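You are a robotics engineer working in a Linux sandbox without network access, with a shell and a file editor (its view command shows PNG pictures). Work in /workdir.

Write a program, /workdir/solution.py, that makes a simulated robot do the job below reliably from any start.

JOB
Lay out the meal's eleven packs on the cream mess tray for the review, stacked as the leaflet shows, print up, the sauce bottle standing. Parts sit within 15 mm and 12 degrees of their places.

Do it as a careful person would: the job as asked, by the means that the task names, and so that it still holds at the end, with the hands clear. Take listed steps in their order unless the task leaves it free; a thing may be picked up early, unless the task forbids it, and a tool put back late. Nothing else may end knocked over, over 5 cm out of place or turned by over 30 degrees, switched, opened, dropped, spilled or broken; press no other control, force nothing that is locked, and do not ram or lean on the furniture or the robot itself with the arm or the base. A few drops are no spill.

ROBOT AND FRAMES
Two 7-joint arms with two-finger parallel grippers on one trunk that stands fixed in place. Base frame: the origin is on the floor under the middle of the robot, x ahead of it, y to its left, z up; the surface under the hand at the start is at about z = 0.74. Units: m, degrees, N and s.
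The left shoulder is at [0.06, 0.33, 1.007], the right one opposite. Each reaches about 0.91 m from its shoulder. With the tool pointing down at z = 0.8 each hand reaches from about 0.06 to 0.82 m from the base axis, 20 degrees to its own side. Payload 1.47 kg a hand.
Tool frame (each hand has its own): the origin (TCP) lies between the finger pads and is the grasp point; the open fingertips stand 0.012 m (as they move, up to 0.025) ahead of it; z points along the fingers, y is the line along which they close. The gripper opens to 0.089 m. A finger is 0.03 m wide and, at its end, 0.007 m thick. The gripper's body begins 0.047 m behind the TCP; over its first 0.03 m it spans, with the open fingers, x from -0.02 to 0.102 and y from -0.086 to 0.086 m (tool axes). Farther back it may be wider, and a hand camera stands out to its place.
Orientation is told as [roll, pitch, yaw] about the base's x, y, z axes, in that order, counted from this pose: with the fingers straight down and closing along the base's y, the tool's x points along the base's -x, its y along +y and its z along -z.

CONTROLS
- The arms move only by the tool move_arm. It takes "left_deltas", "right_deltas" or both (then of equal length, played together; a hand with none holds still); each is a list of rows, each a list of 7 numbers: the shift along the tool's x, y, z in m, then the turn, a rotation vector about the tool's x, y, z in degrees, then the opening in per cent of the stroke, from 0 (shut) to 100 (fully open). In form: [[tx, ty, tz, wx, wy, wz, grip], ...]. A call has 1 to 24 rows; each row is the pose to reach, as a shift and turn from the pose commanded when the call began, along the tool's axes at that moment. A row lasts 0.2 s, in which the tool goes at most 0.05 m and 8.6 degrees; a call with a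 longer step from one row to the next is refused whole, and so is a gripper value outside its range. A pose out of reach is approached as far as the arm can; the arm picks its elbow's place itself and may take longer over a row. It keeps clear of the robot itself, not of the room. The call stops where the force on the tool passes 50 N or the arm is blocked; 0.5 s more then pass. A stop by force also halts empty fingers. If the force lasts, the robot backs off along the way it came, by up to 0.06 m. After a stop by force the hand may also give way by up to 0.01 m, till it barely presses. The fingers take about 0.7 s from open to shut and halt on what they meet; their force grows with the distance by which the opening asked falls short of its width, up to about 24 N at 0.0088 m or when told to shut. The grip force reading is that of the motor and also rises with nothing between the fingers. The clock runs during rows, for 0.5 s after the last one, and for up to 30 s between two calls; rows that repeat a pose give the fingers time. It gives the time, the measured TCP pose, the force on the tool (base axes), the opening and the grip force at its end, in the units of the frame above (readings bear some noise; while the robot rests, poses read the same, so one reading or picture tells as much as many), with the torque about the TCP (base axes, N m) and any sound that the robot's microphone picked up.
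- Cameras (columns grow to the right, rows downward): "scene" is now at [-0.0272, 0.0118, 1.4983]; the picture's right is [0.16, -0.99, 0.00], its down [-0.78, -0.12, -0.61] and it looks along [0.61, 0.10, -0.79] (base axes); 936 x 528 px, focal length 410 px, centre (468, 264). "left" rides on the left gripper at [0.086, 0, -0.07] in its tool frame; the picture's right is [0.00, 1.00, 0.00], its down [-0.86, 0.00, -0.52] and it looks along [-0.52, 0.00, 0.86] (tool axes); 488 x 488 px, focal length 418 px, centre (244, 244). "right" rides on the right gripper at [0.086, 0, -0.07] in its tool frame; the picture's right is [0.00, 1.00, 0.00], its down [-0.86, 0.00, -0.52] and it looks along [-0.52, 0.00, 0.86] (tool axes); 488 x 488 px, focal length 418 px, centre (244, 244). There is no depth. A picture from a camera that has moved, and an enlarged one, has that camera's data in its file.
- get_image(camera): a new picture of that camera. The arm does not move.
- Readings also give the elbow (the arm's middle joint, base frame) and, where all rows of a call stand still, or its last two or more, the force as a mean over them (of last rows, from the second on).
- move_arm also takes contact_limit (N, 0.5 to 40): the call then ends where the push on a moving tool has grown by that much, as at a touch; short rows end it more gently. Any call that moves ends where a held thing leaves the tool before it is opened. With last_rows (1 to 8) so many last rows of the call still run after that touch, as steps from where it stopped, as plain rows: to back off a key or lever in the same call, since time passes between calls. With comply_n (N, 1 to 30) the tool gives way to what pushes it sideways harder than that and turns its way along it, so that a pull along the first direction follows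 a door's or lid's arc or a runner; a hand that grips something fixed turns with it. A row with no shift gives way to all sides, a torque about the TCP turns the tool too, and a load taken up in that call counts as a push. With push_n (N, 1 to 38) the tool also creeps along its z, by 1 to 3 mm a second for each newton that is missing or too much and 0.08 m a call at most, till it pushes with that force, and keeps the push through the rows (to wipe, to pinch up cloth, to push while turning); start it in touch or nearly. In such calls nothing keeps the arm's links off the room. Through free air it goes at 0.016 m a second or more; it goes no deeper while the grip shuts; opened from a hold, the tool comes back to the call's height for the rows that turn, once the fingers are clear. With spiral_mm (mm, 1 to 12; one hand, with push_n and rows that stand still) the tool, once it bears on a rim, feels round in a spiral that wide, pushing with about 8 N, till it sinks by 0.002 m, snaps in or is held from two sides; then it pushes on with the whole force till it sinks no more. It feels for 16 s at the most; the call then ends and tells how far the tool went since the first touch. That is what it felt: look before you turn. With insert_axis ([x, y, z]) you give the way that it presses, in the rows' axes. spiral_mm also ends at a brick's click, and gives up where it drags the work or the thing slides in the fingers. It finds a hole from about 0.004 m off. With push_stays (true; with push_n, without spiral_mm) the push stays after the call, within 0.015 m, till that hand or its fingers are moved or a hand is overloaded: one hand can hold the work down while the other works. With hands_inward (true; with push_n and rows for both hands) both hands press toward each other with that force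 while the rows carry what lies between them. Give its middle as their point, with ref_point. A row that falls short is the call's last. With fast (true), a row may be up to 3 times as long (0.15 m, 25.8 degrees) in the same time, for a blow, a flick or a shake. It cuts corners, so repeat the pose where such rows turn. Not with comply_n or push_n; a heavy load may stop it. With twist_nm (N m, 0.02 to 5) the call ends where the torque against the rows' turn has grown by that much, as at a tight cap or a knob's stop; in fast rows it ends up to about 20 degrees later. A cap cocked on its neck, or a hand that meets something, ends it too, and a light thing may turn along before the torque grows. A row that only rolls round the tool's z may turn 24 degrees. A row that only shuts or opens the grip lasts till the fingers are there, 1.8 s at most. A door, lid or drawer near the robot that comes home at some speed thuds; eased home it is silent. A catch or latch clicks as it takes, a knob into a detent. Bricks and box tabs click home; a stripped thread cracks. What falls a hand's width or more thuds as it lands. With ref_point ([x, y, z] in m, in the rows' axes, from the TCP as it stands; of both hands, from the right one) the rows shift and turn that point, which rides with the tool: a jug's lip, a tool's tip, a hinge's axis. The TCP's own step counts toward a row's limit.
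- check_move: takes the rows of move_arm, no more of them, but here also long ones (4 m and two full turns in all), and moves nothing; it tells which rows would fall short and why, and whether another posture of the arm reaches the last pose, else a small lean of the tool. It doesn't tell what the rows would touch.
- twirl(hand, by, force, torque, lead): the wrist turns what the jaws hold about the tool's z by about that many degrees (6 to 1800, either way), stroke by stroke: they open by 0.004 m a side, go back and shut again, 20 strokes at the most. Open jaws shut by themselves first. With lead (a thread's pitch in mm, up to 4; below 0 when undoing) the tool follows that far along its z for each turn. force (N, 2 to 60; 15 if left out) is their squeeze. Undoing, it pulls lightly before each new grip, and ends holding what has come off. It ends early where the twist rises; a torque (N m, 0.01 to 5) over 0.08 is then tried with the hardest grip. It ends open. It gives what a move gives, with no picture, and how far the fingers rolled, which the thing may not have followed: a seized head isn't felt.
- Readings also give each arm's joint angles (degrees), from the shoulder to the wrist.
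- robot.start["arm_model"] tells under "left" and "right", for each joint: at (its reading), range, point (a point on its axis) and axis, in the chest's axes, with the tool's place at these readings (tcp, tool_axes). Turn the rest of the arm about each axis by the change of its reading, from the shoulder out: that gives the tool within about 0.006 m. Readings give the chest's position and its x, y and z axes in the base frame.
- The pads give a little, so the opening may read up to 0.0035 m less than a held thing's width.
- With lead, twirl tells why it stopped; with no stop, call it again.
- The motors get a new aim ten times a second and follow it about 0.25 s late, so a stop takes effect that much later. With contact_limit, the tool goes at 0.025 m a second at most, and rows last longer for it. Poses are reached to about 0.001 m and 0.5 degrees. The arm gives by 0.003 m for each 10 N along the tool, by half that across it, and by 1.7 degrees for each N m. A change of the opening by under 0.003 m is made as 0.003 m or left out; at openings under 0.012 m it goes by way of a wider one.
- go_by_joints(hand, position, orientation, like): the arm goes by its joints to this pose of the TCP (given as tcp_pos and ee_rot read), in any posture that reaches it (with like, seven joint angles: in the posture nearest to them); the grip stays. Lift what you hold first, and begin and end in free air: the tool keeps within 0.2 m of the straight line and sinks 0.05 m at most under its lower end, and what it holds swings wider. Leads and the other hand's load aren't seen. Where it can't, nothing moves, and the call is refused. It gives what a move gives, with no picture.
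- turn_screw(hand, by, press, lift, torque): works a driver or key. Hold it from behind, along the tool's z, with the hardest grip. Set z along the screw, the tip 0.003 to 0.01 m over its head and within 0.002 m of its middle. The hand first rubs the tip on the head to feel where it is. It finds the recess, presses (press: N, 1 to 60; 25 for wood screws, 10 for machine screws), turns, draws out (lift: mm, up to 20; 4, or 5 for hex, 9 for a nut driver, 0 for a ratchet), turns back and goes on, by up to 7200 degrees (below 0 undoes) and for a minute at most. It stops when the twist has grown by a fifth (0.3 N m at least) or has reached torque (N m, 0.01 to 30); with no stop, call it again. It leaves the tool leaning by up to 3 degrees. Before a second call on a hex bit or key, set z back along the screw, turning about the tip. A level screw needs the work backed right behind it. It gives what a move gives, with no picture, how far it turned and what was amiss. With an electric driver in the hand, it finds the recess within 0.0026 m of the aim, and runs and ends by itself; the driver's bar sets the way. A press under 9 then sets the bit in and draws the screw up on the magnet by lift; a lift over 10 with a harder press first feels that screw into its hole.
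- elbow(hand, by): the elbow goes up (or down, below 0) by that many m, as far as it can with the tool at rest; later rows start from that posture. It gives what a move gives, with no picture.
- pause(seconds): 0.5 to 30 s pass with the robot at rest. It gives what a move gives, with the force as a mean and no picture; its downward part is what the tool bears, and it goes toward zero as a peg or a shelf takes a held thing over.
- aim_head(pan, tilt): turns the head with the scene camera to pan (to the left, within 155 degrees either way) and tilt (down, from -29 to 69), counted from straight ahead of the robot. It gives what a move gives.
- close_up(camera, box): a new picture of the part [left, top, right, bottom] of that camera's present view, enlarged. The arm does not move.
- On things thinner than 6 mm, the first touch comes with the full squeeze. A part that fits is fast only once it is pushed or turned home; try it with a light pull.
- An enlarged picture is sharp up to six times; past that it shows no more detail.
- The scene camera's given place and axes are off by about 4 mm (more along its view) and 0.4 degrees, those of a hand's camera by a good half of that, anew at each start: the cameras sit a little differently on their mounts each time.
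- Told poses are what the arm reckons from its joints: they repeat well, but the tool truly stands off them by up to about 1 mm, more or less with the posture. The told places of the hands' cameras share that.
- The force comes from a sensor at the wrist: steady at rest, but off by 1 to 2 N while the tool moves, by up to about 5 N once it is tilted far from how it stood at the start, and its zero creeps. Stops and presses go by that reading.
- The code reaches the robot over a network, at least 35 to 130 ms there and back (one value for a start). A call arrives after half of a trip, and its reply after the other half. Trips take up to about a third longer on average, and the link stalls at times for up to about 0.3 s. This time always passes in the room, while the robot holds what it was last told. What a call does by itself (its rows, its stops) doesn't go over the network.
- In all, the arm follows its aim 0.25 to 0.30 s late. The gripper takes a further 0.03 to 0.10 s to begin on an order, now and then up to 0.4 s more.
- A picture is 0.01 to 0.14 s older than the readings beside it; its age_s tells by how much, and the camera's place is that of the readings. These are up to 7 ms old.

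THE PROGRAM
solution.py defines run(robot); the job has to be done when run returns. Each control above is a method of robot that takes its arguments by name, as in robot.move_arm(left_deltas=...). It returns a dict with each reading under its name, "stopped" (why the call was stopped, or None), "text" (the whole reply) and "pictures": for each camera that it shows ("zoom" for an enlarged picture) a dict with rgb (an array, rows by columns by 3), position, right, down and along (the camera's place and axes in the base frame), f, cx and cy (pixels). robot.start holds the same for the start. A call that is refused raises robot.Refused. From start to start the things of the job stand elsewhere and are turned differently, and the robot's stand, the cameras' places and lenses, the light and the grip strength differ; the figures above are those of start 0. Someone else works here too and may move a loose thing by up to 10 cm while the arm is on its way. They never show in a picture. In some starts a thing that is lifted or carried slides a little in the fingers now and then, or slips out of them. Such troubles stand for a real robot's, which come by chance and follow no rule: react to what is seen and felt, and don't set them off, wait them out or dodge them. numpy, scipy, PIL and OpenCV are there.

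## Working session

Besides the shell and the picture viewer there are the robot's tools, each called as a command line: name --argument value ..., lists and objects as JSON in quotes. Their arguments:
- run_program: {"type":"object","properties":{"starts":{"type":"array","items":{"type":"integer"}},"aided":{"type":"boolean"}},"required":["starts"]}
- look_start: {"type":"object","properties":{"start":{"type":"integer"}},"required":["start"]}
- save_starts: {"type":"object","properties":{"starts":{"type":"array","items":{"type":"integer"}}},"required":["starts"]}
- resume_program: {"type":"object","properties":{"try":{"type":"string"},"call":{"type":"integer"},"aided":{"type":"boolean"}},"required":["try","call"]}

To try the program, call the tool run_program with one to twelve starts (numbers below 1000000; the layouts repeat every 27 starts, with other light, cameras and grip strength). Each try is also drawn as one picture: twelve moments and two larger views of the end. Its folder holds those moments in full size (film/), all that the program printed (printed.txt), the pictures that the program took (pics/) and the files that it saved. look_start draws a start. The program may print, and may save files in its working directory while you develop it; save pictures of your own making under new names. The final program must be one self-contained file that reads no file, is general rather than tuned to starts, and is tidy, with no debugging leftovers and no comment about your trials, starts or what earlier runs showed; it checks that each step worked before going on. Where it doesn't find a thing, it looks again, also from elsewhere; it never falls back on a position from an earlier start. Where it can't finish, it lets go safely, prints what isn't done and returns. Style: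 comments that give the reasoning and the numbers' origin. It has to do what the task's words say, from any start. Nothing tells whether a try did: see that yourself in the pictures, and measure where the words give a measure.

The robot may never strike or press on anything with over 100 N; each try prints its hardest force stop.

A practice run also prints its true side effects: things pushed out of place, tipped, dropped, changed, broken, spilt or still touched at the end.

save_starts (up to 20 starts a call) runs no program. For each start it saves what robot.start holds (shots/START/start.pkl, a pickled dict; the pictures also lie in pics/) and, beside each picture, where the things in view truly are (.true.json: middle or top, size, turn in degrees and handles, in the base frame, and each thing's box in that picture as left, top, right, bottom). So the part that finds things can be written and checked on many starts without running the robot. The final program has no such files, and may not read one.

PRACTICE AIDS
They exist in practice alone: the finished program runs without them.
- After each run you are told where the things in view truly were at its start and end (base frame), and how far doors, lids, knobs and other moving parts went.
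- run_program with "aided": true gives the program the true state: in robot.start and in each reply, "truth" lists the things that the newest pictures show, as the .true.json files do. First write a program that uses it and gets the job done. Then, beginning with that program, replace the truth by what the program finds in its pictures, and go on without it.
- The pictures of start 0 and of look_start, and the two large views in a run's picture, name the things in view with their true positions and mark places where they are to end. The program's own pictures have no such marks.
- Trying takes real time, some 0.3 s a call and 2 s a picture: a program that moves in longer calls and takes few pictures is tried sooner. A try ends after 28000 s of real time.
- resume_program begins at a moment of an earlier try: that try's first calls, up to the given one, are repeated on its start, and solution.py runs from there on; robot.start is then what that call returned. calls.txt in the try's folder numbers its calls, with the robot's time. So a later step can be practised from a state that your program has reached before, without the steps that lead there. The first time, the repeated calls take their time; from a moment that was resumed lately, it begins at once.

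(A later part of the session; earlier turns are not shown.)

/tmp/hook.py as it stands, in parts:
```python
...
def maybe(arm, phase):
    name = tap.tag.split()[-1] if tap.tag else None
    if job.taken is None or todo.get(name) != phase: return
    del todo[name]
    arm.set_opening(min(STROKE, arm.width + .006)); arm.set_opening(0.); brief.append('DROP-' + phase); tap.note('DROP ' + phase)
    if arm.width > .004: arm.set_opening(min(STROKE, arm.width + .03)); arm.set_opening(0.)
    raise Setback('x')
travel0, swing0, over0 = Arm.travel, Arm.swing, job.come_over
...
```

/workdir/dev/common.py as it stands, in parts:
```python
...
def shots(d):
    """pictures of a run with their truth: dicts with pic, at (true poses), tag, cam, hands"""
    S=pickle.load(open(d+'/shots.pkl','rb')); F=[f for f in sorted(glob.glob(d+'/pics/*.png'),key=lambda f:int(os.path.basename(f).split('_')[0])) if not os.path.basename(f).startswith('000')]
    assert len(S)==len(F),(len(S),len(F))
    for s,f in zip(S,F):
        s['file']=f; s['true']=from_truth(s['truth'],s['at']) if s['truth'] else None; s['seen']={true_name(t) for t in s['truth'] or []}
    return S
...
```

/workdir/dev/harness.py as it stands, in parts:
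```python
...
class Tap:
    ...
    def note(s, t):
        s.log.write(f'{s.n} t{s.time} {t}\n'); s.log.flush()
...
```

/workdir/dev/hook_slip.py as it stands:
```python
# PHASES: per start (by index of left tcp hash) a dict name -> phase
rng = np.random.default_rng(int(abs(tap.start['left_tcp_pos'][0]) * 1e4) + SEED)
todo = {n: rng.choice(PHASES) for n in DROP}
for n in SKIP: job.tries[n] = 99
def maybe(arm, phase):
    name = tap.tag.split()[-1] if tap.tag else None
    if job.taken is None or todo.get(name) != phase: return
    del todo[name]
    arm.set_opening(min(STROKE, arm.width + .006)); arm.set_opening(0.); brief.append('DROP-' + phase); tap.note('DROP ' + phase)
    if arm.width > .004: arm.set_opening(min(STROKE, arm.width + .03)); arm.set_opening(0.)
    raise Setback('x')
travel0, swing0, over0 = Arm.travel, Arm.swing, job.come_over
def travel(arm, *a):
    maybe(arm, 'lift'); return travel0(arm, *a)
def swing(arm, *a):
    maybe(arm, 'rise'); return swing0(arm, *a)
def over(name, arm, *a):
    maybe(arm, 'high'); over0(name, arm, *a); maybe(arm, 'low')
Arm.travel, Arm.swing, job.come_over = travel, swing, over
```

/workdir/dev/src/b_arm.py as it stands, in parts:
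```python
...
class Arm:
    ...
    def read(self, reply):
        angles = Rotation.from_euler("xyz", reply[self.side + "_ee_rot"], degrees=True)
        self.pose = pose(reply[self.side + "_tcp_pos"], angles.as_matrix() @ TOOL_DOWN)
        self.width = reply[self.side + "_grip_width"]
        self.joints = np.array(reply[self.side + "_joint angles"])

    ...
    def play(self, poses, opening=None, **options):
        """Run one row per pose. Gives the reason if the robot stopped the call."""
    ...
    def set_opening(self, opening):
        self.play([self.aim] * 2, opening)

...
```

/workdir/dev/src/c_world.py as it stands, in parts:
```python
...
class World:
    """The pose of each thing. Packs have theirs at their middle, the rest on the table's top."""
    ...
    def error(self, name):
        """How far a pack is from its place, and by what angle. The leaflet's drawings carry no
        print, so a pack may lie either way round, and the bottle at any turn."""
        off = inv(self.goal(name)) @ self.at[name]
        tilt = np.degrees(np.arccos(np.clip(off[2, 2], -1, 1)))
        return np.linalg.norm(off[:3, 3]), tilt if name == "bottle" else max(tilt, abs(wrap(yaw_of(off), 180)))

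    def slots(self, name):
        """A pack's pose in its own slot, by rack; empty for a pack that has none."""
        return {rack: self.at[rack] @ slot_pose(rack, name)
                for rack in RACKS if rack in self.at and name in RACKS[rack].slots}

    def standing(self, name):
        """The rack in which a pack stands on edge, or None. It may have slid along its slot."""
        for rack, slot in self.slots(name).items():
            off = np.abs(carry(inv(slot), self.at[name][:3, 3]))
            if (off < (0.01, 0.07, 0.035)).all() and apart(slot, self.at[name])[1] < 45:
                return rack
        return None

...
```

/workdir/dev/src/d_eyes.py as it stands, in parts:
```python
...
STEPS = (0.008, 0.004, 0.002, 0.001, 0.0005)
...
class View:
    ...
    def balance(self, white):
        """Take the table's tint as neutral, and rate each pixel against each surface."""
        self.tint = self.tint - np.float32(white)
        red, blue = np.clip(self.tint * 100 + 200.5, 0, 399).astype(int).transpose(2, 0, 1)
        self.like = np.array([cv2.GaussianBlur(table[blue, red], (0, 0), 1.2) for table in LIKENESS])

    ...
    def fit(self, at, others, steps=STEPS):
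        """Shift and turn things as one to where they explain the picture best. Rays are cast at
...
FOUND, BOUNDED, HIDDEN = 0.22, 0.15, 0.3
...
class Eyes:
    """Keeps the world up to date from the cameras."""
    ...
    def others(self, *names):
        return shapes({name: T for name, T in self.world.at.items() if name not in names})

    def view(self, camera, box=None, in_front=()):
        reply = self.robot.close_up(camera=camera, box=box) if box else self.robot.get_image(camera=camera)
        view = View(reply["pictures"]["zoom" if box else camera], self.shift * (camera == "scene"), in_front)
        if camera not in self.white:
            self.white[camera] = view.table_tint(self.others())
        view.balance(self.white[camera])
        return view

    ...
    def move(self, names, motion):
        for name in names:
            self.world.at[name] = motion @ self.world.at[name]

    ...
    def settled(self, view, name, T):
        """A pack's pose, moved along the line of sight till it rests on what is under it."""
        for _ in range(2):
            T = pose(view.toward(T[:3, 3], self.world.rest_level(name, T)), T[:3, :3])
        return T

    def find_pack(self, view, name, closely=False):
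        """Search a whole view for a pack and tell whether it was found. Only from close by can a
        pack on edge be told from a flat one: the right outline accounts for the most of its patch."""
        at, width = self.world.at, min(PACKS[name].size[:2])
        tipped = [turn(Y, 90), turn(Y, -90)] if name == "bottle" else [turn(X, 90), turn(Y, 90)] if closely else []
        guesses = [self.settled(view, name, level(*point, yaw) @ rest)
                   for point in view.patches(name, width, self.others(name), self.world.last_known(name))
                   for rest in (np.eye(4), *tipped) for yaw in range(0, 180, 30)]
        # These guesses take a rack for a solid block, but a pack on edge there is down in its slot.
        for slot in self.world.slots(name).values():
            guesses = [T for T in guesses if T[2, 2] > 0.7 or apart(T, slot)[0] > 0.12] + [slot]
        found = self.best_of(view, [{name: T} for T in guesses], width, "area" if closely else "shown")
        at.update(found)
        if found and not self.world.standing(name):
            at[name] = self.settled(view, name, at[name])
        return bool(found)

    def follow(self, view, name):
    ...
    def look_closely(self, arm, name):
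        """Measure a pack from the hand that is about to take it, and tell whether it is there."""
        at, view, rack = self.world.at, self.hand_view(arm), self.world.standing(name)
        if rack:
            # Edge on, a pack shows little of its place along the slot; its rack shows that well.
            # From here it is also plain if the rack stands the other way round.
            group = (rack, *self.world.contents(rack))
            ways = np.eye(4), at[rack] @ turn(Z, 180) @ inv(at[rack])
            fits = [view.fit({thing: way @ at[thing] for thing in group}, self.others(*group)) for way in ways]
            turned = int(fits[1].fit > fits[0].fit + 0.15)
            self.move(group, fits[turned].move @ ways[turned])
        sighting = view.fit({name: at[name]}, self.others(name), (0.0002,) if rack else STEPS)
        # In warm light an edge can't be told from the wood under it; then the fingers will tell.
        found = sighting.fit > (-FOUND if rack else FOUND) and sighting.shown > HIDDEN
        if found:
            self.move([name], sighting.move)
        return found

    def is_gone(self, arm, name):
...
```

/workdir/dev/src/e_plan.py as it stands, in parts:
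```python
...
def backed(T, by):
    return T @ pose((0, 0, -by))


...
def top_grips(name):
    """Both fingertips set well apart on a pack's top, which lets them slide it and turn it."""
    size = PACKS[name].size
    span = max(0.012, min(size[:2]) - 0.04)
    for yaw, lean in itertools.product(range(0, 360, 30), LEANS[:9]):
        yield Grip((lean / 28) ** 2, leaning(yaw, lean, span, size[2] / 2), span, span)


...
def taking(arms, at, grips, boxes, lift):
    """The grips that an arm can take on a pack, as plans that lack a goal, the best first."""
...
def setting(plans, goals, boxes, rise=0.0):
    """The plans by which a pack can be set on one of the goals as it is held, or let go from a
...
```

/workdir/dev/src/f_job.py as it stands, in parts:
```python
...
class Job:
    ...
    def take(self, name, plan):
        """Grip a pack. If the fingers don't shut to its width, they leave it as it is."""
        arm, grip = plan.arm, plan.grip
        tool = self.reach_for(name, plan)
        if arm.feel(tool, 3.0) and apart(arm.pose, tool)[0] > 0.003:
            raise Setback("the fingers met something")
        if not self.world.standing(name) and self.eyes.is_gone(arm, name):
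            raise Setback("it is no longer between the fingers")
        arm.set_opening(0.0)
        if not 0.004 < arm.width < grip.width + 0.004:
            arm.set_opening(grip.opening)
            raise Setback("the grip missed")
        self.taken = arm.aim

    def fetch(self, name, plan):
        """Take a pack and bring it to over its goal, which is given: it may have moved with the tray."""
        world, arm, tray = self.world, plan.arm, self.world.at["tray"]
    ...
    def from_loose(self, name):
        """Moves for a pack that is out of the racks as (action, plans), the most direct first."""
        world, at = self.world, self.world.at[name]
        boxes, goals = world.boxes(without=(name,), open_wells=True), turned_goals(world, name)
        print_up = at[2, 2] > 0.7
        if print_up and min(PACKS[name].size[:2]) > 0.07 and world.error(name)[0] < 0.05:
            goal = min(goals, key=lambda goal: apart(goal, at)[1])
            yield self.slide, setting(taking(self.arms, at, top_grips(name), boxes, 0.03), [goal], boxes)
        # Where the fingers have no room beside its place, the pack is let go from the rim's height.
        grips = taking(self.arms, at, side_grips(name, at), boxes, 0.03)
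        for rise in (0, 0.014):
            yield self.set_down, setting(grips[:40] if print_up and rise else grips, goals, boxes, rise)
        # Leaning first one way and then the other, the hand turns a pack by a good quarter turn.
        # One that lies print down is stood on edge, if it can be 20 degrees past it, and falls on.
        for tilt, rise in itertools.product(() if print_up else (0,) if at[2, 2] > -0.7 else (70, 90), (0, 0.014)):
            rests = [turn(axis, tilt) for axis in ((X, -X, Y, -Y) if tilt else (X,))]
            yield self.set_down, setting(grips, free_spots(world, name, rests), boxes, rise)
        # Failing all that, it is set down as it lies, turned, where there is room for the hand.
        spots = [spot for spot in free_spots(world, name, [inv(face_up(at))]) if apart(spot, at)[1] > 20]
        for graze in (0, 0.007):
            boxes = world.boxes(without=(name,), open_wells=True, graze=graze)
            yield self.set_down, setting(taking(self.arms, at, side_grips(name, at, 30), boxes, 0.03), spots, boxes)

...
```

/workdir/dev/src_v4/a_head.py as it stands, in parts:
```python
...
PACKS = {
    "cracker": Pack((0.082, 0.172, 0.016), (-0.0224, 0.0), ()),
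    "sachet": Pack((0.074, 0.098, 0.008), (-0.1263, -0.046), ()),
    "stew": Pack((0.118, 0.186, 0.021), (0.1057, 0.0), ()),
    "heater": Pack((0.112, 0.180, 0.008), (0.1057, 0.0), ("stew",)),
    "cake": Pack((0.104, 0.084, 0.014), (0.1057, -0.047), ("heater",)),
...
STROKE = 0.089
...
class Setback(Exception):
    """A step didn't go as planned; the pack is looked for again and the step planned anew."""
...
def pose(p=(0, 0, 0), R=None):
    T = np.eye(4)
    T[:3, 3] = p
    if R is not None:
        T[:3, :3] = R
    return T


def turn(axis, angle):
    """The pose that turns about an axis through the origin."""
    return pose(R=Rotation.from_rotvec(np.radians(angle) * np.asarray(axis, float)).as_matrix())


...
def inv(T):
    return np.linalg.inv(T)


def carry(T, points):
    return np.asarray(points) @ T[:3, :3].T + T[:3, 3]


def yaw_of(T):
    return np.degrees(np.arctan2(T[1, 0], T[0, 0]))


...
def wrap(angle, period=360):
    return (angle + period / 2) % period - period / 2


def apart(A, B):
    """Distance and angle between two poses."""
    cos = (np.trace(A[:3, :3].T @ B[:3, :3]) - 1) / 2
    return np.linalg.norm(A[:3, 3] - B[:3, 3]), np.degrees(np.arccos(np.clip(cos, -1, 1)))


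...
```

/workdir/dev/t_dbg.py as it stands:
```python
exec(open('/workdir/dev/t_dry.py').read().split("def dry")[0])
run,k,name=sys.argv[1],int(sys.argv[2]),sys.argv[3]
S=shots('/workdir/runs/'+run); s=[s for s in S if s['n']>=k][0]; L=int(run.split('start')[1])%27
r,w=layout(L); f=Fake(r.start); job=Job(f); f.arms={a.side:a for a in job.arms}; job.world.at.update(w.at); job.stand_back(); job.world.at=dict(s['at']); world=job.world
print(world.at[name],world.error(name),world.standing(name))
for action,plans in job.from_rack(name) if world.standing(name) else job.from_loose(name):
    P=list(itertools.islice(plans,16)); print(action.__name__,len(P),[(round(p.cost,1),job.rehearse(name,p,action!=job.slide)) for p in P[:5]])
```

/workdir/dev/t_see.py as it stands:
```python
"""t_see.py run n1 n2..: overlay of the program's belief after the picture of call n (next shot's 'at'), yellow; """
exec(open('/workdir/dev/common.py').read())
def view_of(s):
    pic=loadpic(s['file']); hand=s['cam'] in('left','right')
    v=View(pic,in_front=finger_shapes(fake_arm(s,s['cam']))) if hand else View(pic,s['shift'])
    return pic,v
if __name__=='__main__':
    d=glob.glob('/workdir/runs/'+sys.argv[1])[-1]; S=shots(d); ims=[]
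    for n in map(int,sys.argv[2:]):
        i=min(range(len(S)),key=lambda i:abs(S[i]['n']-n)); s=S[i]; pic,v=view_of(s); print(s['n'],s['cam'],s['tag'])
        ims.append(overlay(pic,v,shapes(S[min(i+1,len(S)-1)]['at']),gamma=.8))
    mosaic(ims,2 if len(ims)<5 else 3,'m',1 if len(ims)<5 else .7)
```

```bash
cd /workdir/dev
python3 - <<'EOF'
def sub(f, a, b):
    p='src/'+f; s=open(p).read(); assert s.count(a)==1,(f,a,s.count(a)); open(p,'w').write(s.replace(a,b))
sub('f_job.py','''        print_up = at[2, 2] > 0.7
        if print_up and min(PACKS[name].size[:2]) > 0.07 and world.error(name)[0] < 0.05:
            goal = min(goals, key=lambda goal: apart(goal, at)[1])
            yield self.slide, setting(taking(self.arms, at, top_grips(name), boxes, 0.03), [goal], boxes)
''','''        print_up, width = at[2, 2] > 0.7, min(PACKS[name].size[:2])
        # Big packs are slid, though never uphill; those too wide for the fingers even from afar.
        if (print_up and width > 0.07 and at[2, 3] > goals[0][2, 3] - 0.006
                and world.error(name)[0] < (0.05 if width < STROKE else 0.1)):
            goal = min(goals, key=lambda goal: apart(goal, at)[1])
            yield self.slide, setting(taking(self.arms, at, top_grips(name), boxes, 0.03), [goal], boxes)
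''')
EOF
./build.sh final; export OMP_NUM_THREADS=1; python3 t_dbg.py 024_start5 170 stew | tail -5; python3 t_scenefit.py '019_*' '020_*' '021_*' '022_*' '023_*' '024_*'; python3 t_stew.py '019_*' '020_*' '022_*' '023_*' '024_*' | cut -c1-150
```

```text
long lines []
1518 solution.py
slide 16 [(np.float64(0.0), True), (np.float64(0.0), True), (np.float64(0.0), True), (np.float64(0.0), True), (np.float64(0.0), True)]
set_down 0 []
set_down 0 []
set_down 0 []
set_down 0 []
cracker 52 median 0.84 019:81#33 0.75 021:5#37 0.76 023:144#41 0.77 023:144#32 0.78 minshown 0.99 | err 020:106#40 6.8 020:106#30 5.6 022:33#88 4.0 yaw 0.9
sachet 52 median 0.79 020:106#66 0.63 021:5#57 0.66 023:137#54 0.66 024:5#137 0.67 minshown 0.88 | err 020:106#57 8.4 023:144#130 7.1 020:106#66 6.8 yaw 1.4
stew 43 median 0.72 024:28#128 0.53 023:138#76 0.55 020:102#69 0.58 019:88#74 0.60 minshown 0.96 | err 024:9#246 7.5 024:141#235 6.6 020:106#85 6.4 yaw 1.4
heater 50 median 0.84 023:138#94 0.70 023:137#93 0.73 019:88#93 0.75 020:102#87 0.75 minshown 0.98 | err 024:28#183 5.2 022:29#201 4.6 020:98#87 4.2 yaw 0.9
cake 61 median 0.89 024:28#237 0.78 024:28#219 0.81 019:83#112 0.83 023:138#110 0.83 minshown 0.95 | err 024:28#237 5.8 024:28#219 5.7 022:29#308 5.6 yaw 1.8
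raisins 54 median 0.82 019:88#131 0.61 023:138#128 0.62 019:84#161 0.65 023:137#139 0.65 minshown 1.00 | err 023:137#139 4.7 024:28#294 4.6 024:28#276 4.6 yaw 1.3
sundries 51 median 0.90 023:138#146 0.84 020:105#173 0.84 020:106#163 0.86 019:96#170 0.86 minshown 1.00 | err 020:106#163 4.9 023:137#168 3.9 020:98#168 3.8 yaw 2.3
matches 38 median 0.86 021:28#100 0.65 021:9#127 0.65 019:83#202 0.74 023:142#190 0.75 minshown 1.00 | err 021:9#127 9.2 020:106#179 7.3 020:103#187 5.3 yaw 2.7
mints 38 median 0.76 023:139#200 0.66 023:138#183 0.67 021:8#175 0.67 020:103#204 0.68 minshown 1.00 | err 021:19#240 11.6 021:1#152 7.8 021:28#151 5.3 yaw 2.3
jam 36 median 0.88 020:106#225 0.72 019:94#254 0.78 021:9#277 0.82 020:105#237 0.83 minshown 1.00 | err 023:141#266 4.4 020:103#231 4.0 020:106#225 3.5 yaw 2.0
bottle 36 median 0.55 019:88#234 0.43 020:102#242 0.45 020:106#244 0.46 020:107#227 0.46 minshown 1.00 | err 021:1#293 13.1 021:28#251 11.1 020:103#251 5.4 yaw 87.2
lay cake 39 median 0.83 019:94#92 0.71/1.00 020:105#109 0.73/1.00 020:98#99 0.73/1.00 020:102#90 0.73/1.00 minshown 0.99
lay cracker 43 median 0.65 024:19#19 0.44/1.00 019:88#19 0.45/1.00 023:135#18 0.47/1.00 020:97#18 0.47/0.99 minshown 0.92
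lay heater 40 median 0.77 024:141#263 0.46/0.84 019:81#75 0.49/0.83 022:29#185 0.55/0.96 023:143#88 0.58/0.91 minshown 0.83
lay raisins 39 median 0.74 019:94#119 0.61/1.00 024:8#229 0.64/1.00 020:98#126 0.64/1.00 020:106#131 0.65/1.00 minshown 1.00
lay sachet 43 median 0.63 023:135#36 0.35/1.00 024:19#70 0.35/1.00 022:31#102 0.45/1.00 020:97#37 0.47/1.00 minshown 1.00
lay stew 43 median 0.68 024:29#96 0.03/0.95 022:29#159 0.04/0.96 023:143#58 0.31/0.92 019:81#54 0.35/0.83 minshown 0.82
lay sundries 31 median 0.79 020:102#142 0.65/1.00 019:96#155 0.67/1.00 020:98#153 0.67/1.00 020:104#153 0.68/1.00 minshown 1.00
set_down bottle 30 median 0.65 020:107#212 0.46/1.00 023:139#222 0.49/1.00 023:146#251 0.50/1.00 020:103#236 0.52/1.00 minshown 1.00
set_down cake 5 median 0.89 022:29#236 0.62/1.00 022:33#191 0.65/1.00 022:35#194 0.89/1.00 022:31#207 0.90/1.00 minshown 0.97
set_down cracker 4 median 0.84 022:29#40 0.76/0.70 022:33#38 0.83/0.83 022:35#38 0.84/0.89 022:32#39 0.85/0.82 minshown 0.70
set_down jam 30 median 0.83 019:88#199 0.73/1.00 023:136#242 0.77/1.00 023:142#227 0.78/1.00 023:145#221 0.78/1.00 minshown 0.94
set_down matches 30 median 0.86 023:146#184 0.78/1.00 020:103#172 0.80/1.00 019:91#157 0.81/1.00 019:94#152 0.82/1.00 minshown 1.00
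set_down mints 30 median 0.80 020:103#190 0.70/1.00 019:96#204 0.72/1.00 020:98#198 0.73/1.00 020:107#177 0.73/1.00 minshown 1.00
set_down raisins 3 median 0.81 022:31#294 0.62/0.83 022:32#276 0.81/1.00 022:29#340 0.89/1.00 minshown 0.83
set_down sachet 3 median 0.59 022:29#136 0.57/1.00 022:35#100 0.59/0.97 022:32#85 0.61/1.00 minshown 0.97
set_down stew 1 median 0.60 023:141#90 0.60/1.00 minshown 1.00
slide cake 21 median 0.88 019:83#116 0.81/1.00 020:105#129 0.81/0.95 023:143#127 0.82/0.95 020:106#122 0.83/1.00 minshown 0.95
slide cracker 4 median 0.88 020:106#33 0.71/0.86 023:144#35 0.79/0.90 022:35#63 0.88/0.92 020:99#41 0.90/0.90 minshown 0.86
slide heater 12 median 0.78 020:105#99 0.69/0.94 022:31#176 0.69/0.90 020:98#90 0.71/0.96 019:93#105 0.72/0.95 minshown 0.90
slide raisins 18 median 0.76 023:143#154 0.65/0.95 024:141#359 0.68/0.94 023:140#146 0.69/0.99 020:98#144 0.71/0.89 minshown 0.89
slide sachet 7 median 0.80 020:104#52 0.74/0.92 020:106#60 0.77/0.93 024:19#94 0.78/0.79 020:103#58 0.80/0.97 minshown 0.79
slide stew 3 median 0.60 024:141#245 0.55/0.92 023:143#79 0.60/0.93 024:9#239 0.65/0.92 minshown 0.92
slide sundries 23 median 0.91 020:98#171 0.74/0.98 019:96#174 0.78/0.99 020:102#159 0.79/0.98 019:83#162 0.83/0.99 minshown 0.96
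```

```bash
cd /workdir/dev; export OMP_NUM_THREADS=1; time timeout 570 python3 t_margin.py 'runs/019_*' 'runs/020_*' 'runs/023_*' 'runs/024_*' 'runs/021_*' 2>&1 | cut -c1-200 | awk 'NF>1'
```

```text
019_start81 matches good 0.31(b0.69) far 0.00(b0.00) flip 0.00;
019_start88 small rack good 0.50(b0.80) far 0.26(b0.75) flip 0.31;
020_start107 small rack good 0.65(b0.89) far 0.23(b0.68) flip 0.53;
020_start98 bottle good 0.52(b0.82) far 0.32(b0.72) flip 0.32;
023_start138 big rack good 0.32(b0.50) far 0.00(b0.00) flip 0.16;
023_start143 small rack good 0.48(b0.79) far 0.22(b0.53) flip 0.39;
023_start145 bottle good 0.47(b0.73) far 0.31(b0.68) flip 0.00;
024_start8 small rack good 0.68(b0.92) far 0.40(b0.78) flip 0.50;
021_start8 small rack good 0.67(b0.92) far 0.41(b0.78) flip 0.50; bottle good 0.50(b0.80) far 0.25(b0.77) flip 0.31;
real	2m56.683s
user	5m40.690s
sys	0m3.818s
```

```bash
cd /workdir/dev; grep -n "lay stew" -A12 ../runs/024_start141/log.txt | cut -c1-150 | sed -n '14,62p'; python3 - <<'EOF'
exec(open('/workdir/dev/t_see.py').read().split("if __name__")[0])
S=shots('/workdir/runs/024_start141')
for s in S:
    if s['tag']=='lay stew' and 'stew' in s['at']:
        o=inv(s['true']['big rack']); f=lambda T:(np.round(carry(o,T[:3,3])*1e3)[:2], round(wrap(yaw_of(o@T@(turn(Y,-90) if abs(T[2,2])<.5 else np.eye(4))))))
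        print(s['n'],s['cam'],'rack',*f(s['at']['big rack']),'stew',*f(s['at']['stew']),'true',*f(s['true']['stew']))
EOF
```

```text
--
221:187 t347.7 lay stew right cost 2.9 grip 1.7 width 0.021
222-188 t352.8   move r 2  -> [0.3198, -0.5594, 1.0399] [0.1, 0.2, 159.9] F[-0.3, -0.5, 0.4] w0.0429 j [-40, -26, -1, 130, -1, 76, -21]  
223-189 t354.7   swing r -> [0.5004, -0.5116, 1.038] [-1.3, -12.3, 171.7] w0.0429 j [-22, 10, 0, 91, -2, 91, -13] off 1 
224-190 t356.3   swing r -> [0.6233, -0.3626, 0.9403] [0.0, -25.0, -177.4] w0.0429 j [-3, 47, 1, 52, -3, 106, -5] off 1 
225-191 t357.3   move r 1  -> [0.6229, -0.3632, 0.9211] [0.0, -25.0, -177.5] F[0.1, -0.5, 0.2] w0.0429 j [-3, 46, 1, 56, -3, 103, -5]  
226-192 t357.3 MISSEEN stew 37/4
227-192 t357.3 SETBACK it has been moved
228-193 t359.2   move r 1  -> [0.6233, -0.3633, 0.941] [0.0, -24.9, -177.5] F[-0.4, -0.8, 0.5] w0.0429 j [-3, 46, 1, 52, -3, 106, -5]  
229-194 t360.8   swing r -> [0.5002, -0.5118, 1.038] [-1.5, -12.5, 171.9] w0.0429 j [-17, 10, -5, 91, -1, 91, -14] off 5 
230-195 t363.3   swing r -> [0.3202, -0.5604, 1.0402] [0.0, 0.0, 160.0] w0.0429 j [-40, -26, -1, 130, -1, 76, -21] off 1 
231:195 t363.3 lay stew right cost 4.4 grip 2.8 width 0.021
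232-196 t369.1   move r 2  -> [0.3202, -0.5604, 1.0402] [0.0, 0.0, 160.0] F[-0.3, -0.2, 0.2] w0.0429 j [-40, -26, -1, 130, -1, 76, -21]  
233-197 t372.0   swing r -> [0.6733, -0.3415, 0.926] [0.0, 0.2, -168.4] w0.0429 j [-1, 30, 0, 83, 0, 67, -13] off 0 
234-198 t372.0 SETBACK it has been moved
235-199 t375.2   swing r -> [0.3188, -0.5615, 1.0401] [0.1, 0.0, 160.0] w0.0429 j [-40, -26, -1, 130, -1, 76, -21] off 1 
236:199 t375.2 lay stew right cost 2.5 grip 1.7 width 0.021
237-200 t379.0   move r 2  -> [0.3195, -0.56, 1.04] [0.1, 0.2, 160.0] F[-0.1, 0.0, 0.2] w0.0429 j [-40, -26, -1, 130, -1, 76, -21]  
238-201 t380.8   swing r -> [0.495, -0.5079, 1.0341] [-1.5, -12.6, 171.6] w0.0429 j [-22, 9, 0, 93, -1, 90, -13] off 1 
239-202 t382.4   swing r -> [0.6161, -0.3592, 0.9408] [0.3, -25.0, -177.6] w0.0429 j [-2, 44, 1, 57, -3, 104, -4] off 1 
240-203 t383.4   move r 1  -> [0.6155, -0.359, 0.9209] [0.2, -25.0, -177.6] F[-0.2, -0.5, 0.2] w0.0429 j [-2, 44, 1, 60, -3, 101, -4]  
241-204 t383.4 MISSEEN stew 45/8
242-204 t383.4 SETBACK it has been moved
243-205 t384.9   move r 1  -> [0.6157, -0.3592, 0.9406] [0.2, -25.0, -177.6] F[-0.4, -0.3, -0.1] w0.0429 j [-2, 44, 1, 57, -3, 104, -4]  
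244-206 t386.5   swing r -> [0.4946, -0.5084, 1.0342] [-1.6, -12.2, 171.5] w0.0429 j [-17, 9, -6, 93, 0, 90, -14] off 6 
245-207 t388.9   swing r -> [0.3204, -0.5593, 1.0398] [0.0, 0.0, 160.3] w0.0429 j [-40, -26, -1, 130, -1, 76, -21] off 2 
246:207 t388.9 lay stew right cost 4.3 grip 2.8 width 0.021
247-208 t395.0   move r 2  -> [0.3204, -0.5594, 1.0398] [0.0, 0.0, 160.2] F[-0.3, -0.5, 0.2] w0.0429 j [-40, -26, -1, 130, -1, 76, -21]  
248-209 t397.9   swing r -> [0.6783, -0.331, 0.9258] [-0.2, 0.1, -164.5] w0.0429 j [0, 31, 0, 81, 0, 68, -16] off 1 
249-210 t397.9 SETBACK it has been moved
250-211 t400.6   swing r -> [0.319, -0.5613, 1.0406] [0.0, 0.0, 159.9] w0.0429 j [-40, -26, -1, 130, -1, 76, -21] off 1 
251:211 t400.6 lay stew right cost 2.5 grip 1.7 width 0.021
252-212 t404.4   move r 2  -> [0.3203, -0.5602, 1.0399] [0.0, 0.0, 159.9] F[-0.2, -0.5, 0.1] w0.0429 j [-40, -26, -1, 130, -1, 76, -21]  
253-213 t406.1   swing r -> [0.4954, -0.5094, 1.0351] [-1.2, -12.6, 172.0] w0.0429 j [-21, 9, 0, 93, -2, 91, -13] off 0 
254-214 t407.6   swing r -> [0.616, -0.3608, 0.9402] [0.2, -24.9, -176.3] w0.0429 j [-2, 44, 0, 57, -3, 104, -6] off 1 
255-215 t408.5   move r 1  -> [0.6166, -0.3609, 0.9219] [0.2, -24.9, -176.4] F[-0.7, -0.2, 0.9] w0.0429 j [-2, 44, 0, 60, -3, 101, -6]  
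256-216 t408.5 MISSEEN stew 15/0
257-217 t412.5   move r 5 {'contact_limit': 4} -> [0.6152, -0.3521, 0.8803] [0.1, -25.1, -171.9] F[-0.3, -0.4, 0.1] w0.0429 j [-1, 44, 1, 66, -4, 95, 
258-218 t413.9   move r 4 {'contact_limit': 3.0} -> [0.6154, -0.3522, 0.8646] [0.1, -25.1, -171.9] F[-0.2, -0.7, 0.4] w0.0429 j [-1, 45, 1, 67, -4, 93
259-219 t415.4   move r 2  -> [0.6158, -0.3525, 0.865] [0.3, -25.1, -172.1] F[0.5, -2.8, 0.8] w0.0208 j [-1, 45, 1, 67, -4, 93, -8]  
260-220 t417.1   move r 5  -> [0.6156, -0.3517, 0.9158] [0.0, -25.0, -171.9] F[-0.3, -0.9, -2.1] w0.0208 j [-1, 43, 1, 62, -4, 100, -8]  
261-221 t418.5   move r 2  -> [0.6157, -0.3522, 0.9546] [0.1, -25.1, -171.9] F[-0.2, -0.6, -2.2] w0.0208 j [-1, 44, 1, 55, -4, 106, -9]  
262-222 t419.6   swing r -> [0.5594, -0.3519, 1.0737] [0.1, -24.9, -172.4] w0.0208 j [-1, 31, 1, 56, -4, 118, -9] off 0 
263-223 t419.6   REFUSED go_by_joints it found no way there; nothing moved
177 right rack [-2.  1.] 0 stew [-72.   1.] 0 true [-71.   1.] 0
192 right rack [-2.  0.] 0 stew [-79.  -0.] -5 true [-70.   2.] 0
198 right rack [  9. -22.] 9 stew [-67. -35.] 4 true [-70.   2.] 0
204 right rack [2. 6.] 0 stew [-74.   6.] -5 true [-70.   2.] 0
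210 right rack [ 16. -25.] 13 stew [-60. -42.] 8 true [-70.   2.] 0
216 right rack [2. 5.] 0 stew [-77.   6.] -4 true [-70.   2.] 0
228 zoom rack [ 9. -7.] 5 stew [-69. -13.] 0 true [ 195. -126.] -2
235 zoom rack [0. 0.] 0 stew [ 189. -121.] 173 true [ 183. -132.] -6
239 right rack [-1.  0.] 0 stew [ 199. -132.] -1 true [ 203. -123.] -1
```

```bash
cd /workdir/dev; python3 t_see.py 024_start141 177 192 204 216
```

```text
177 right lay stew
192 right lay stew
204 right lay stew
216 right lay stew
```

View /workdir/dev/v/m.png

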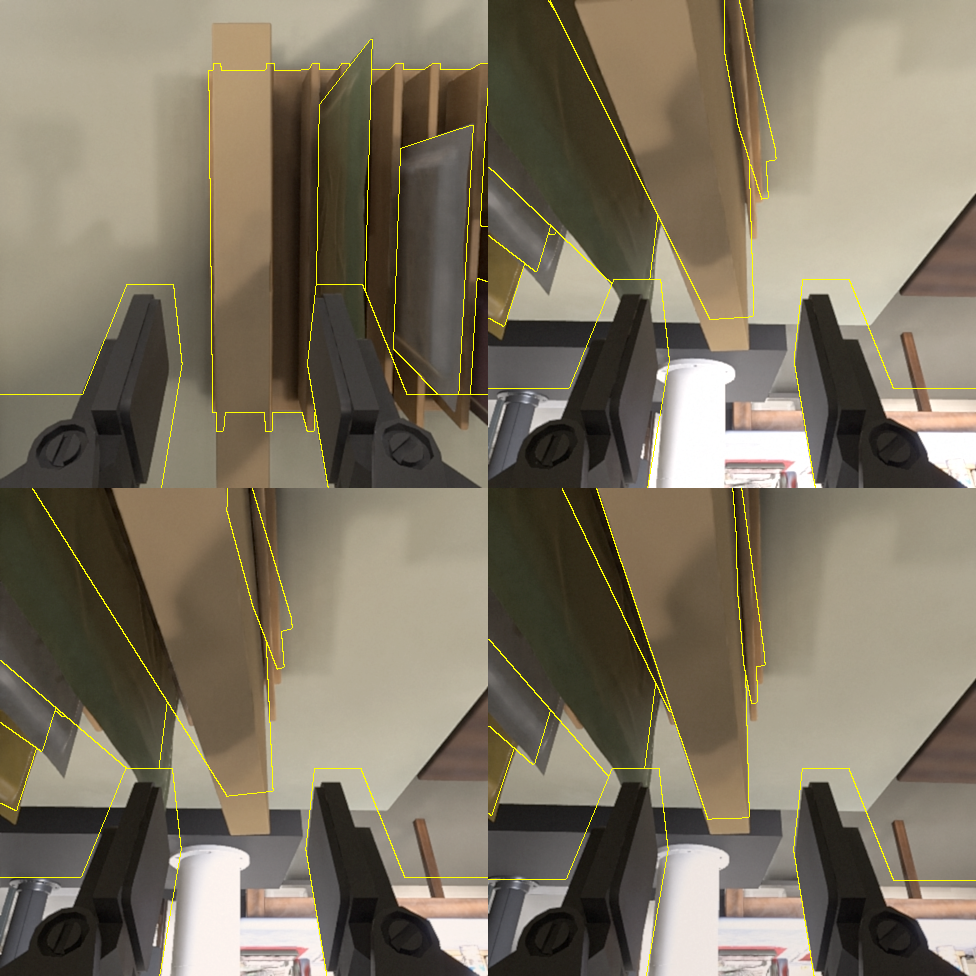

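```bash
cd /workdir/dev
python3 - <<'EOF'
def sub(f, a, b):
    p='src/'+f; s=open(p).read(); assert s.count(a)==1,(f,a,s.count(a)); open(p,'w').write(s.replace(a,b))
sub('d_eyes.py','''        if found and not self.world.standing(name):
            at[name] = self.settled(view, name, at[name])
        return bool(found)
''','''        rack = found and self.world.standing(name)
        if rack:
            # The walls keep it in line: in its slot, or in the gap 23 mm beside it.
            slot = self.world.slots(name)[rack]
            _, along, across = carry(inv(slot), at[name][:3, 3])
            at[name] = slot @ pose((0, along, across * (abs(across) > 0.013)))
        elif found:
            at[name] = self.settled(view, name, at[name])
        return bool(found)
''')
EOF
cat > t_racklook.py <<'EOF'
exec(open('/workdir/dev/t_see.py').read().split("if __name__")[0])
from multiprocessing import Pool
def work(d):
    out=[]
    try: S=shots(d)
    except Exception as e: return []
    seen=set()
    for s in S:
        if s['cam'] in('left','right') and s['tag'].startswith('lay') and s['true'] and s['tag'] not in seen:
            seen.add(s['tag']); n=s['tag'].split()[1]
            if n not in s['at'] or s['cam'] not in s['white']: continue
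            pic,v=view_of(s); v.balance(s['white'][s['cam']]); w=World(); w.at=dict(s['at']); e=Eyes(None,w)
            t=s['true'].get(n)
            if t is None or not w.standing(n): continue
            e.hand_view=lambda arm: v; f0=v.fit; fits=[]
            def f(*a):
                r=f0(*a); fits.append(r); return r
            b=inv(t)@w.at[n]; v.fit=f; e.look_closely(None,n); a=inv(t)@w.at[n]
            out.append((n,d.split('/')[-1].replace('_start',':'),s['n'],np.degrees(np.arccos(-v.camera[2,2])),*b[1:3,3]*1e3,apart(b,np.eye(4))[1],*a[1:3,3]*1e3,apart(a,np.eye(4))[1],fits[0].fit,fits[1].fit))
    return out
if __name__=='__main__':
    ds=sum([sorted(glob.glob('/workdir/runs/'+a)) for a in sys.argv[1:]],[])
    R=sum(Pool(2).map(work,ds),[]); A=np.array([r[3:] for r in R]); print(len(R),'rms',np.sqrt((A**2).mean(0)),'max',np.abs(A).max(0),'min fit',A[:,7].min())
    F='%s %s#%d tilt %.0f before %.0f %.1f/%.1f after %.0f %.1f/%.1f fit %.2f flipped %.2f'
    for key in (lambda r:-abs(r[7]),lambda r:-abs(r[8]),lambda r:-r[3],lambda r:r[10]-r[11],lambda r:r[10]):
        print(); [print(F%r) for r in sorted(R,key=key)[:6]]
EOF
OMP_NUM_THREADS=1 python3 t_racklook.py '019_*' '020_*' '022_*' '023_*' '024_*'
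```

```text
278 rms [32.021  2.887  2.116  0.44   2.322  1.525  0.503  0.68   0.437] max [56.22   9.925  6.115  1.397  9.33   4.045  3.232  0.845  0.755] min fit 0.42983593357355687

cake 020:105#109 tilt 31 before 1 1.3/0.2 after -9 2.6/3.2 fit 0.65 flipped 0.45
cake 020:98#99 tilt 31 before -1 0.8/1.1 after -7 0.5/0.4 fit 0.64 flipped 0.54
cake 020:106#106 tilt 31 before -3 1.4/0.8 after -6 -0.5/0.1 fit 0.67 flipped 0.46
cake 020:121#92 tilt 31 before -3 1.4/0.4 after -6 0.7/0.2 fit 0.74 flipped 0.58
raisins 023:143#136 tilt 31 before -2 2.3/0.2 after 5 -0.5/0.0 fit 0.77 flipped 0.48
cake 024:8#191 tilt 31 before -1 -3.0/0.1 after -5 -0.6/0.9 fit 0.70 flipped 0.58

raisins 022:29#318 tilt 31 before -3 1.6/0.2 after 3 -4.0/0.4 fit 0.75 flipped 0.44
sachet 019:91#40 tilt 31 before -2 0.3/0.2 after 0 3.8/0.1 fit 0.68 flipped 0.49
cake 020:97#95 tilt 31 before -0 -0.1/0.5 after -0 -3.7/0.3 fit 0.77 flipped 0.66
stew 020:105#59 tilt 31 before -1 1.6/0.2 after -2 3.7/0.6 fit 0.51 flipped 0.48
sundries 020:105#158 tilt 31 before 1 2.3/0.6 after -2 3.7/0.1 fit 0.74 flipped 0.59
sachet 022:29#116 tilt 31 before 4 0.6/0.5 after 1 -3.5/0.1 fit 0.71 flipped 0.48

heater 024:141#263 tilt 56 before 0 -1.2/0.3 after 4 1.8/0.1 fit 0.60 flipped 0.12
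heater 024:9#257 tilt 56 before -2 -2.9/0.2 after 0 -1.3/0.0 fit 0.65 flipped 0.12
cake 022:33#170 tilt 56 before -4 -2.4/0.2 after -4 -1.9/0.1 fit 0.54 flipped 0.36
heater 023:135#75 tilt 56 before -1 -1.5/0.3 after -2 -0.9/0.5 fit 0.66 flipped 0.11
heater 023:144#87 tilt 56 before -5 0.7/1.1 after -1 -0.2/1.1 fit 0.59 flipped 0.13
stew 019:81#54 tilt 56 before -4 -1.5/0.0 after -2 -2.3/0.1 fit 0.58 flipped 0.09

sachet 024:9#142 tilt 31 before 2 -0.9/0.3 after 1 0.3/0.0 fit 0.58 flipped 0.60
stew 020:102#53 tilt 31 before -2 0.1/0.4 after 3 0.8/0.3 fit 0.47 flipped 0.49
stew 020:98#52 tilt 31 before -2 0.9/0.6 after -3 2.5/0.1 fit 0.45 flipped 0.45
raisins 024:141#337 tilt 31 before -0 -1.1/0.3 after 4 0.9/0.3 fit 0.77 flipped 0.75
stew 022:35#125 tilt 31 before -3 -1.0/0.5 after 0 -0.7/0.0 fit 0.49 flipped 0.47
cake 020:99#120 tilt 31 before -2 -2.0/0.0 after 0 0.6/0.5 fit 0.66 flipped 0.62

cracker 020:97#18 tilt 31 before 2 -4.4/0.3 after 1 -1.6/0.0 fit 0.43 flipped 0.22
stew 024:8#106 tilt 31 before -3 -3.2/0.6 after -2 0.5/1.0 fit 0.44 flipped 0.07
stew 019:94#53 tilt 31 before -1 -1.9/0.1 after -0 -0.2/0.1 fit 0.45 flipped 0.06
stew 020:98#52 tilt 31 before -2 0.9/0.6 after -3 2.5/0.1 fit 0.45 flipped 0.45
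stew 020:102#53 tilt 31 before -2 0.1/0.4 after 3 0.8/0.3 fit 0.47 flipped 0.49
cracker 023:143#18 tilt 31 before -9 0.8/0.6 after 3 -2.1/0.4 fit 0.48 flipped 0.20
```

```bash
cd /workdir/dev
python3 - <<'EOF'
def sub(f, a, b):
    p='src/'+f; s=open(p).read(); assert s.count(a)==1,(f,a,s.count(a)); open(p,'w').write(s.replace(a,b))
sub('d_eyes.py','''            turned = int(fits[1].fit > fits[0].fit + 0.15)
            self.move(group, fits[turned].move @ ways[turned])
        sighting = view.fit({name: at[name]}, self.others(name), (0.0002,) if rack else STEPS)
        # In warm light an edge can't be told from the wood under it; then the fingers will tell.
        found = sighting.fit > (-FOUND if rack else FOUND) and sighting.shown > HIDDEN
        if found:
            self.move([name], sighting.move)
        return found
''','''            turned = int(fits[1].fit > fits[0].fit + 0.15)
            self.move(group, fits[turned].move @ ways[turned])
        sighting = view.fit({name: at[name]}, self.others(name), (0.0002,) if rack else STEPS)
        if sighting.fit > FOUND and sighting.shown > HIDDEN:
            self.move([name], sighting.move)
            return True
        # In warm light a pack's edge has the tint of the wood under it; then the fingers must tell.
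        return bool(rack) and fits[turned].fit > FOUND
''')
sub('f_job.py','''        """Grip a pack. If the fingers don't shut to its width, they leave it as it is."""''','''        """Grip a pack, and check that the fingers shut to its width."""''')
sub('f_job.py','''        if not 0.004 < arm.width < grip.width + 0.004:
            arm.set_opening(grip.opening)
            raise Setback("the grip missed")
        self.taken = arm.aim
''','''        self.taken = arm.aim
        if not 0.004 < arm.width < grip.width + 0.004:
            raise Setback("the grip missed")
''')
s=open('hook_slip.py').read()
s=s.replace('''    arm.set_opening(min(STROKE, arm.width + .006)); arm.set_opening(0.); brief.append('DROP-' + phase); tap.note('DROP ' + phase)
    if arm.width > .004: arm.set_opening(min(STROKE, arm.width + .03)); arm.set_opening(0.)
''','''    w = min(STROKE, arm.width + .007); arm.set_opening(w)
    if phase in ('high', 'low'): arm.play([backed(arm.aim, .04)], w)
    arm.set_opening(0.); brief.append('DROP-' + phase); tap.note('DROP ' + phase)
''')
open('hook_slip.py','w').write(s)
EOF
./build.sh final; export OMP_NUM_THREADS=1; python3 t_dry.py 0 6 9 | cut -c1-120
(echo "DROP=['cracker','sachet','stew','heater','cake','raisins','sundries']; SKIP=['matches','mints','jam','bottle']; PHASES=['lift','lift','rise','high','low']; SEED=0"; cat hook_slip.py) > /tmp/hook.py; ./build.sh dev /tmp/hook.py
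```

```text
long lines []
1523 solution.py
All eleven packs are seen in their places.
0 cr:l0.0 sa:l0.0 st:r2.0 he:r2.0 ca:l0.1 ra:r0.0 su:r0.0 ma:l4.0 mi:l0.3 ja:l0.8 bo:l0.4 195 12 9s
All eleven packs are seen in their places.
6 cr:l0.0 sa:l0.0 st:r2.8 he:r2.6 ca:l1.9 ra:r0.3 su:r0.0 ma:l2.6 mi:l5.0 mi:l0.3 ja:l1.0 bo:l0.4 221 12 13s
All eleven packs are seen in their places.
9 cr:l0.0 sa:l0.3 st:r3.3 he:r2.2 ca:r1.0 ra:r0.0 su:r0.0 ma:l0.6 mi:r0.3 ja:l0.9 bo:l0.4 199 12 13s
1635 solution.py
```

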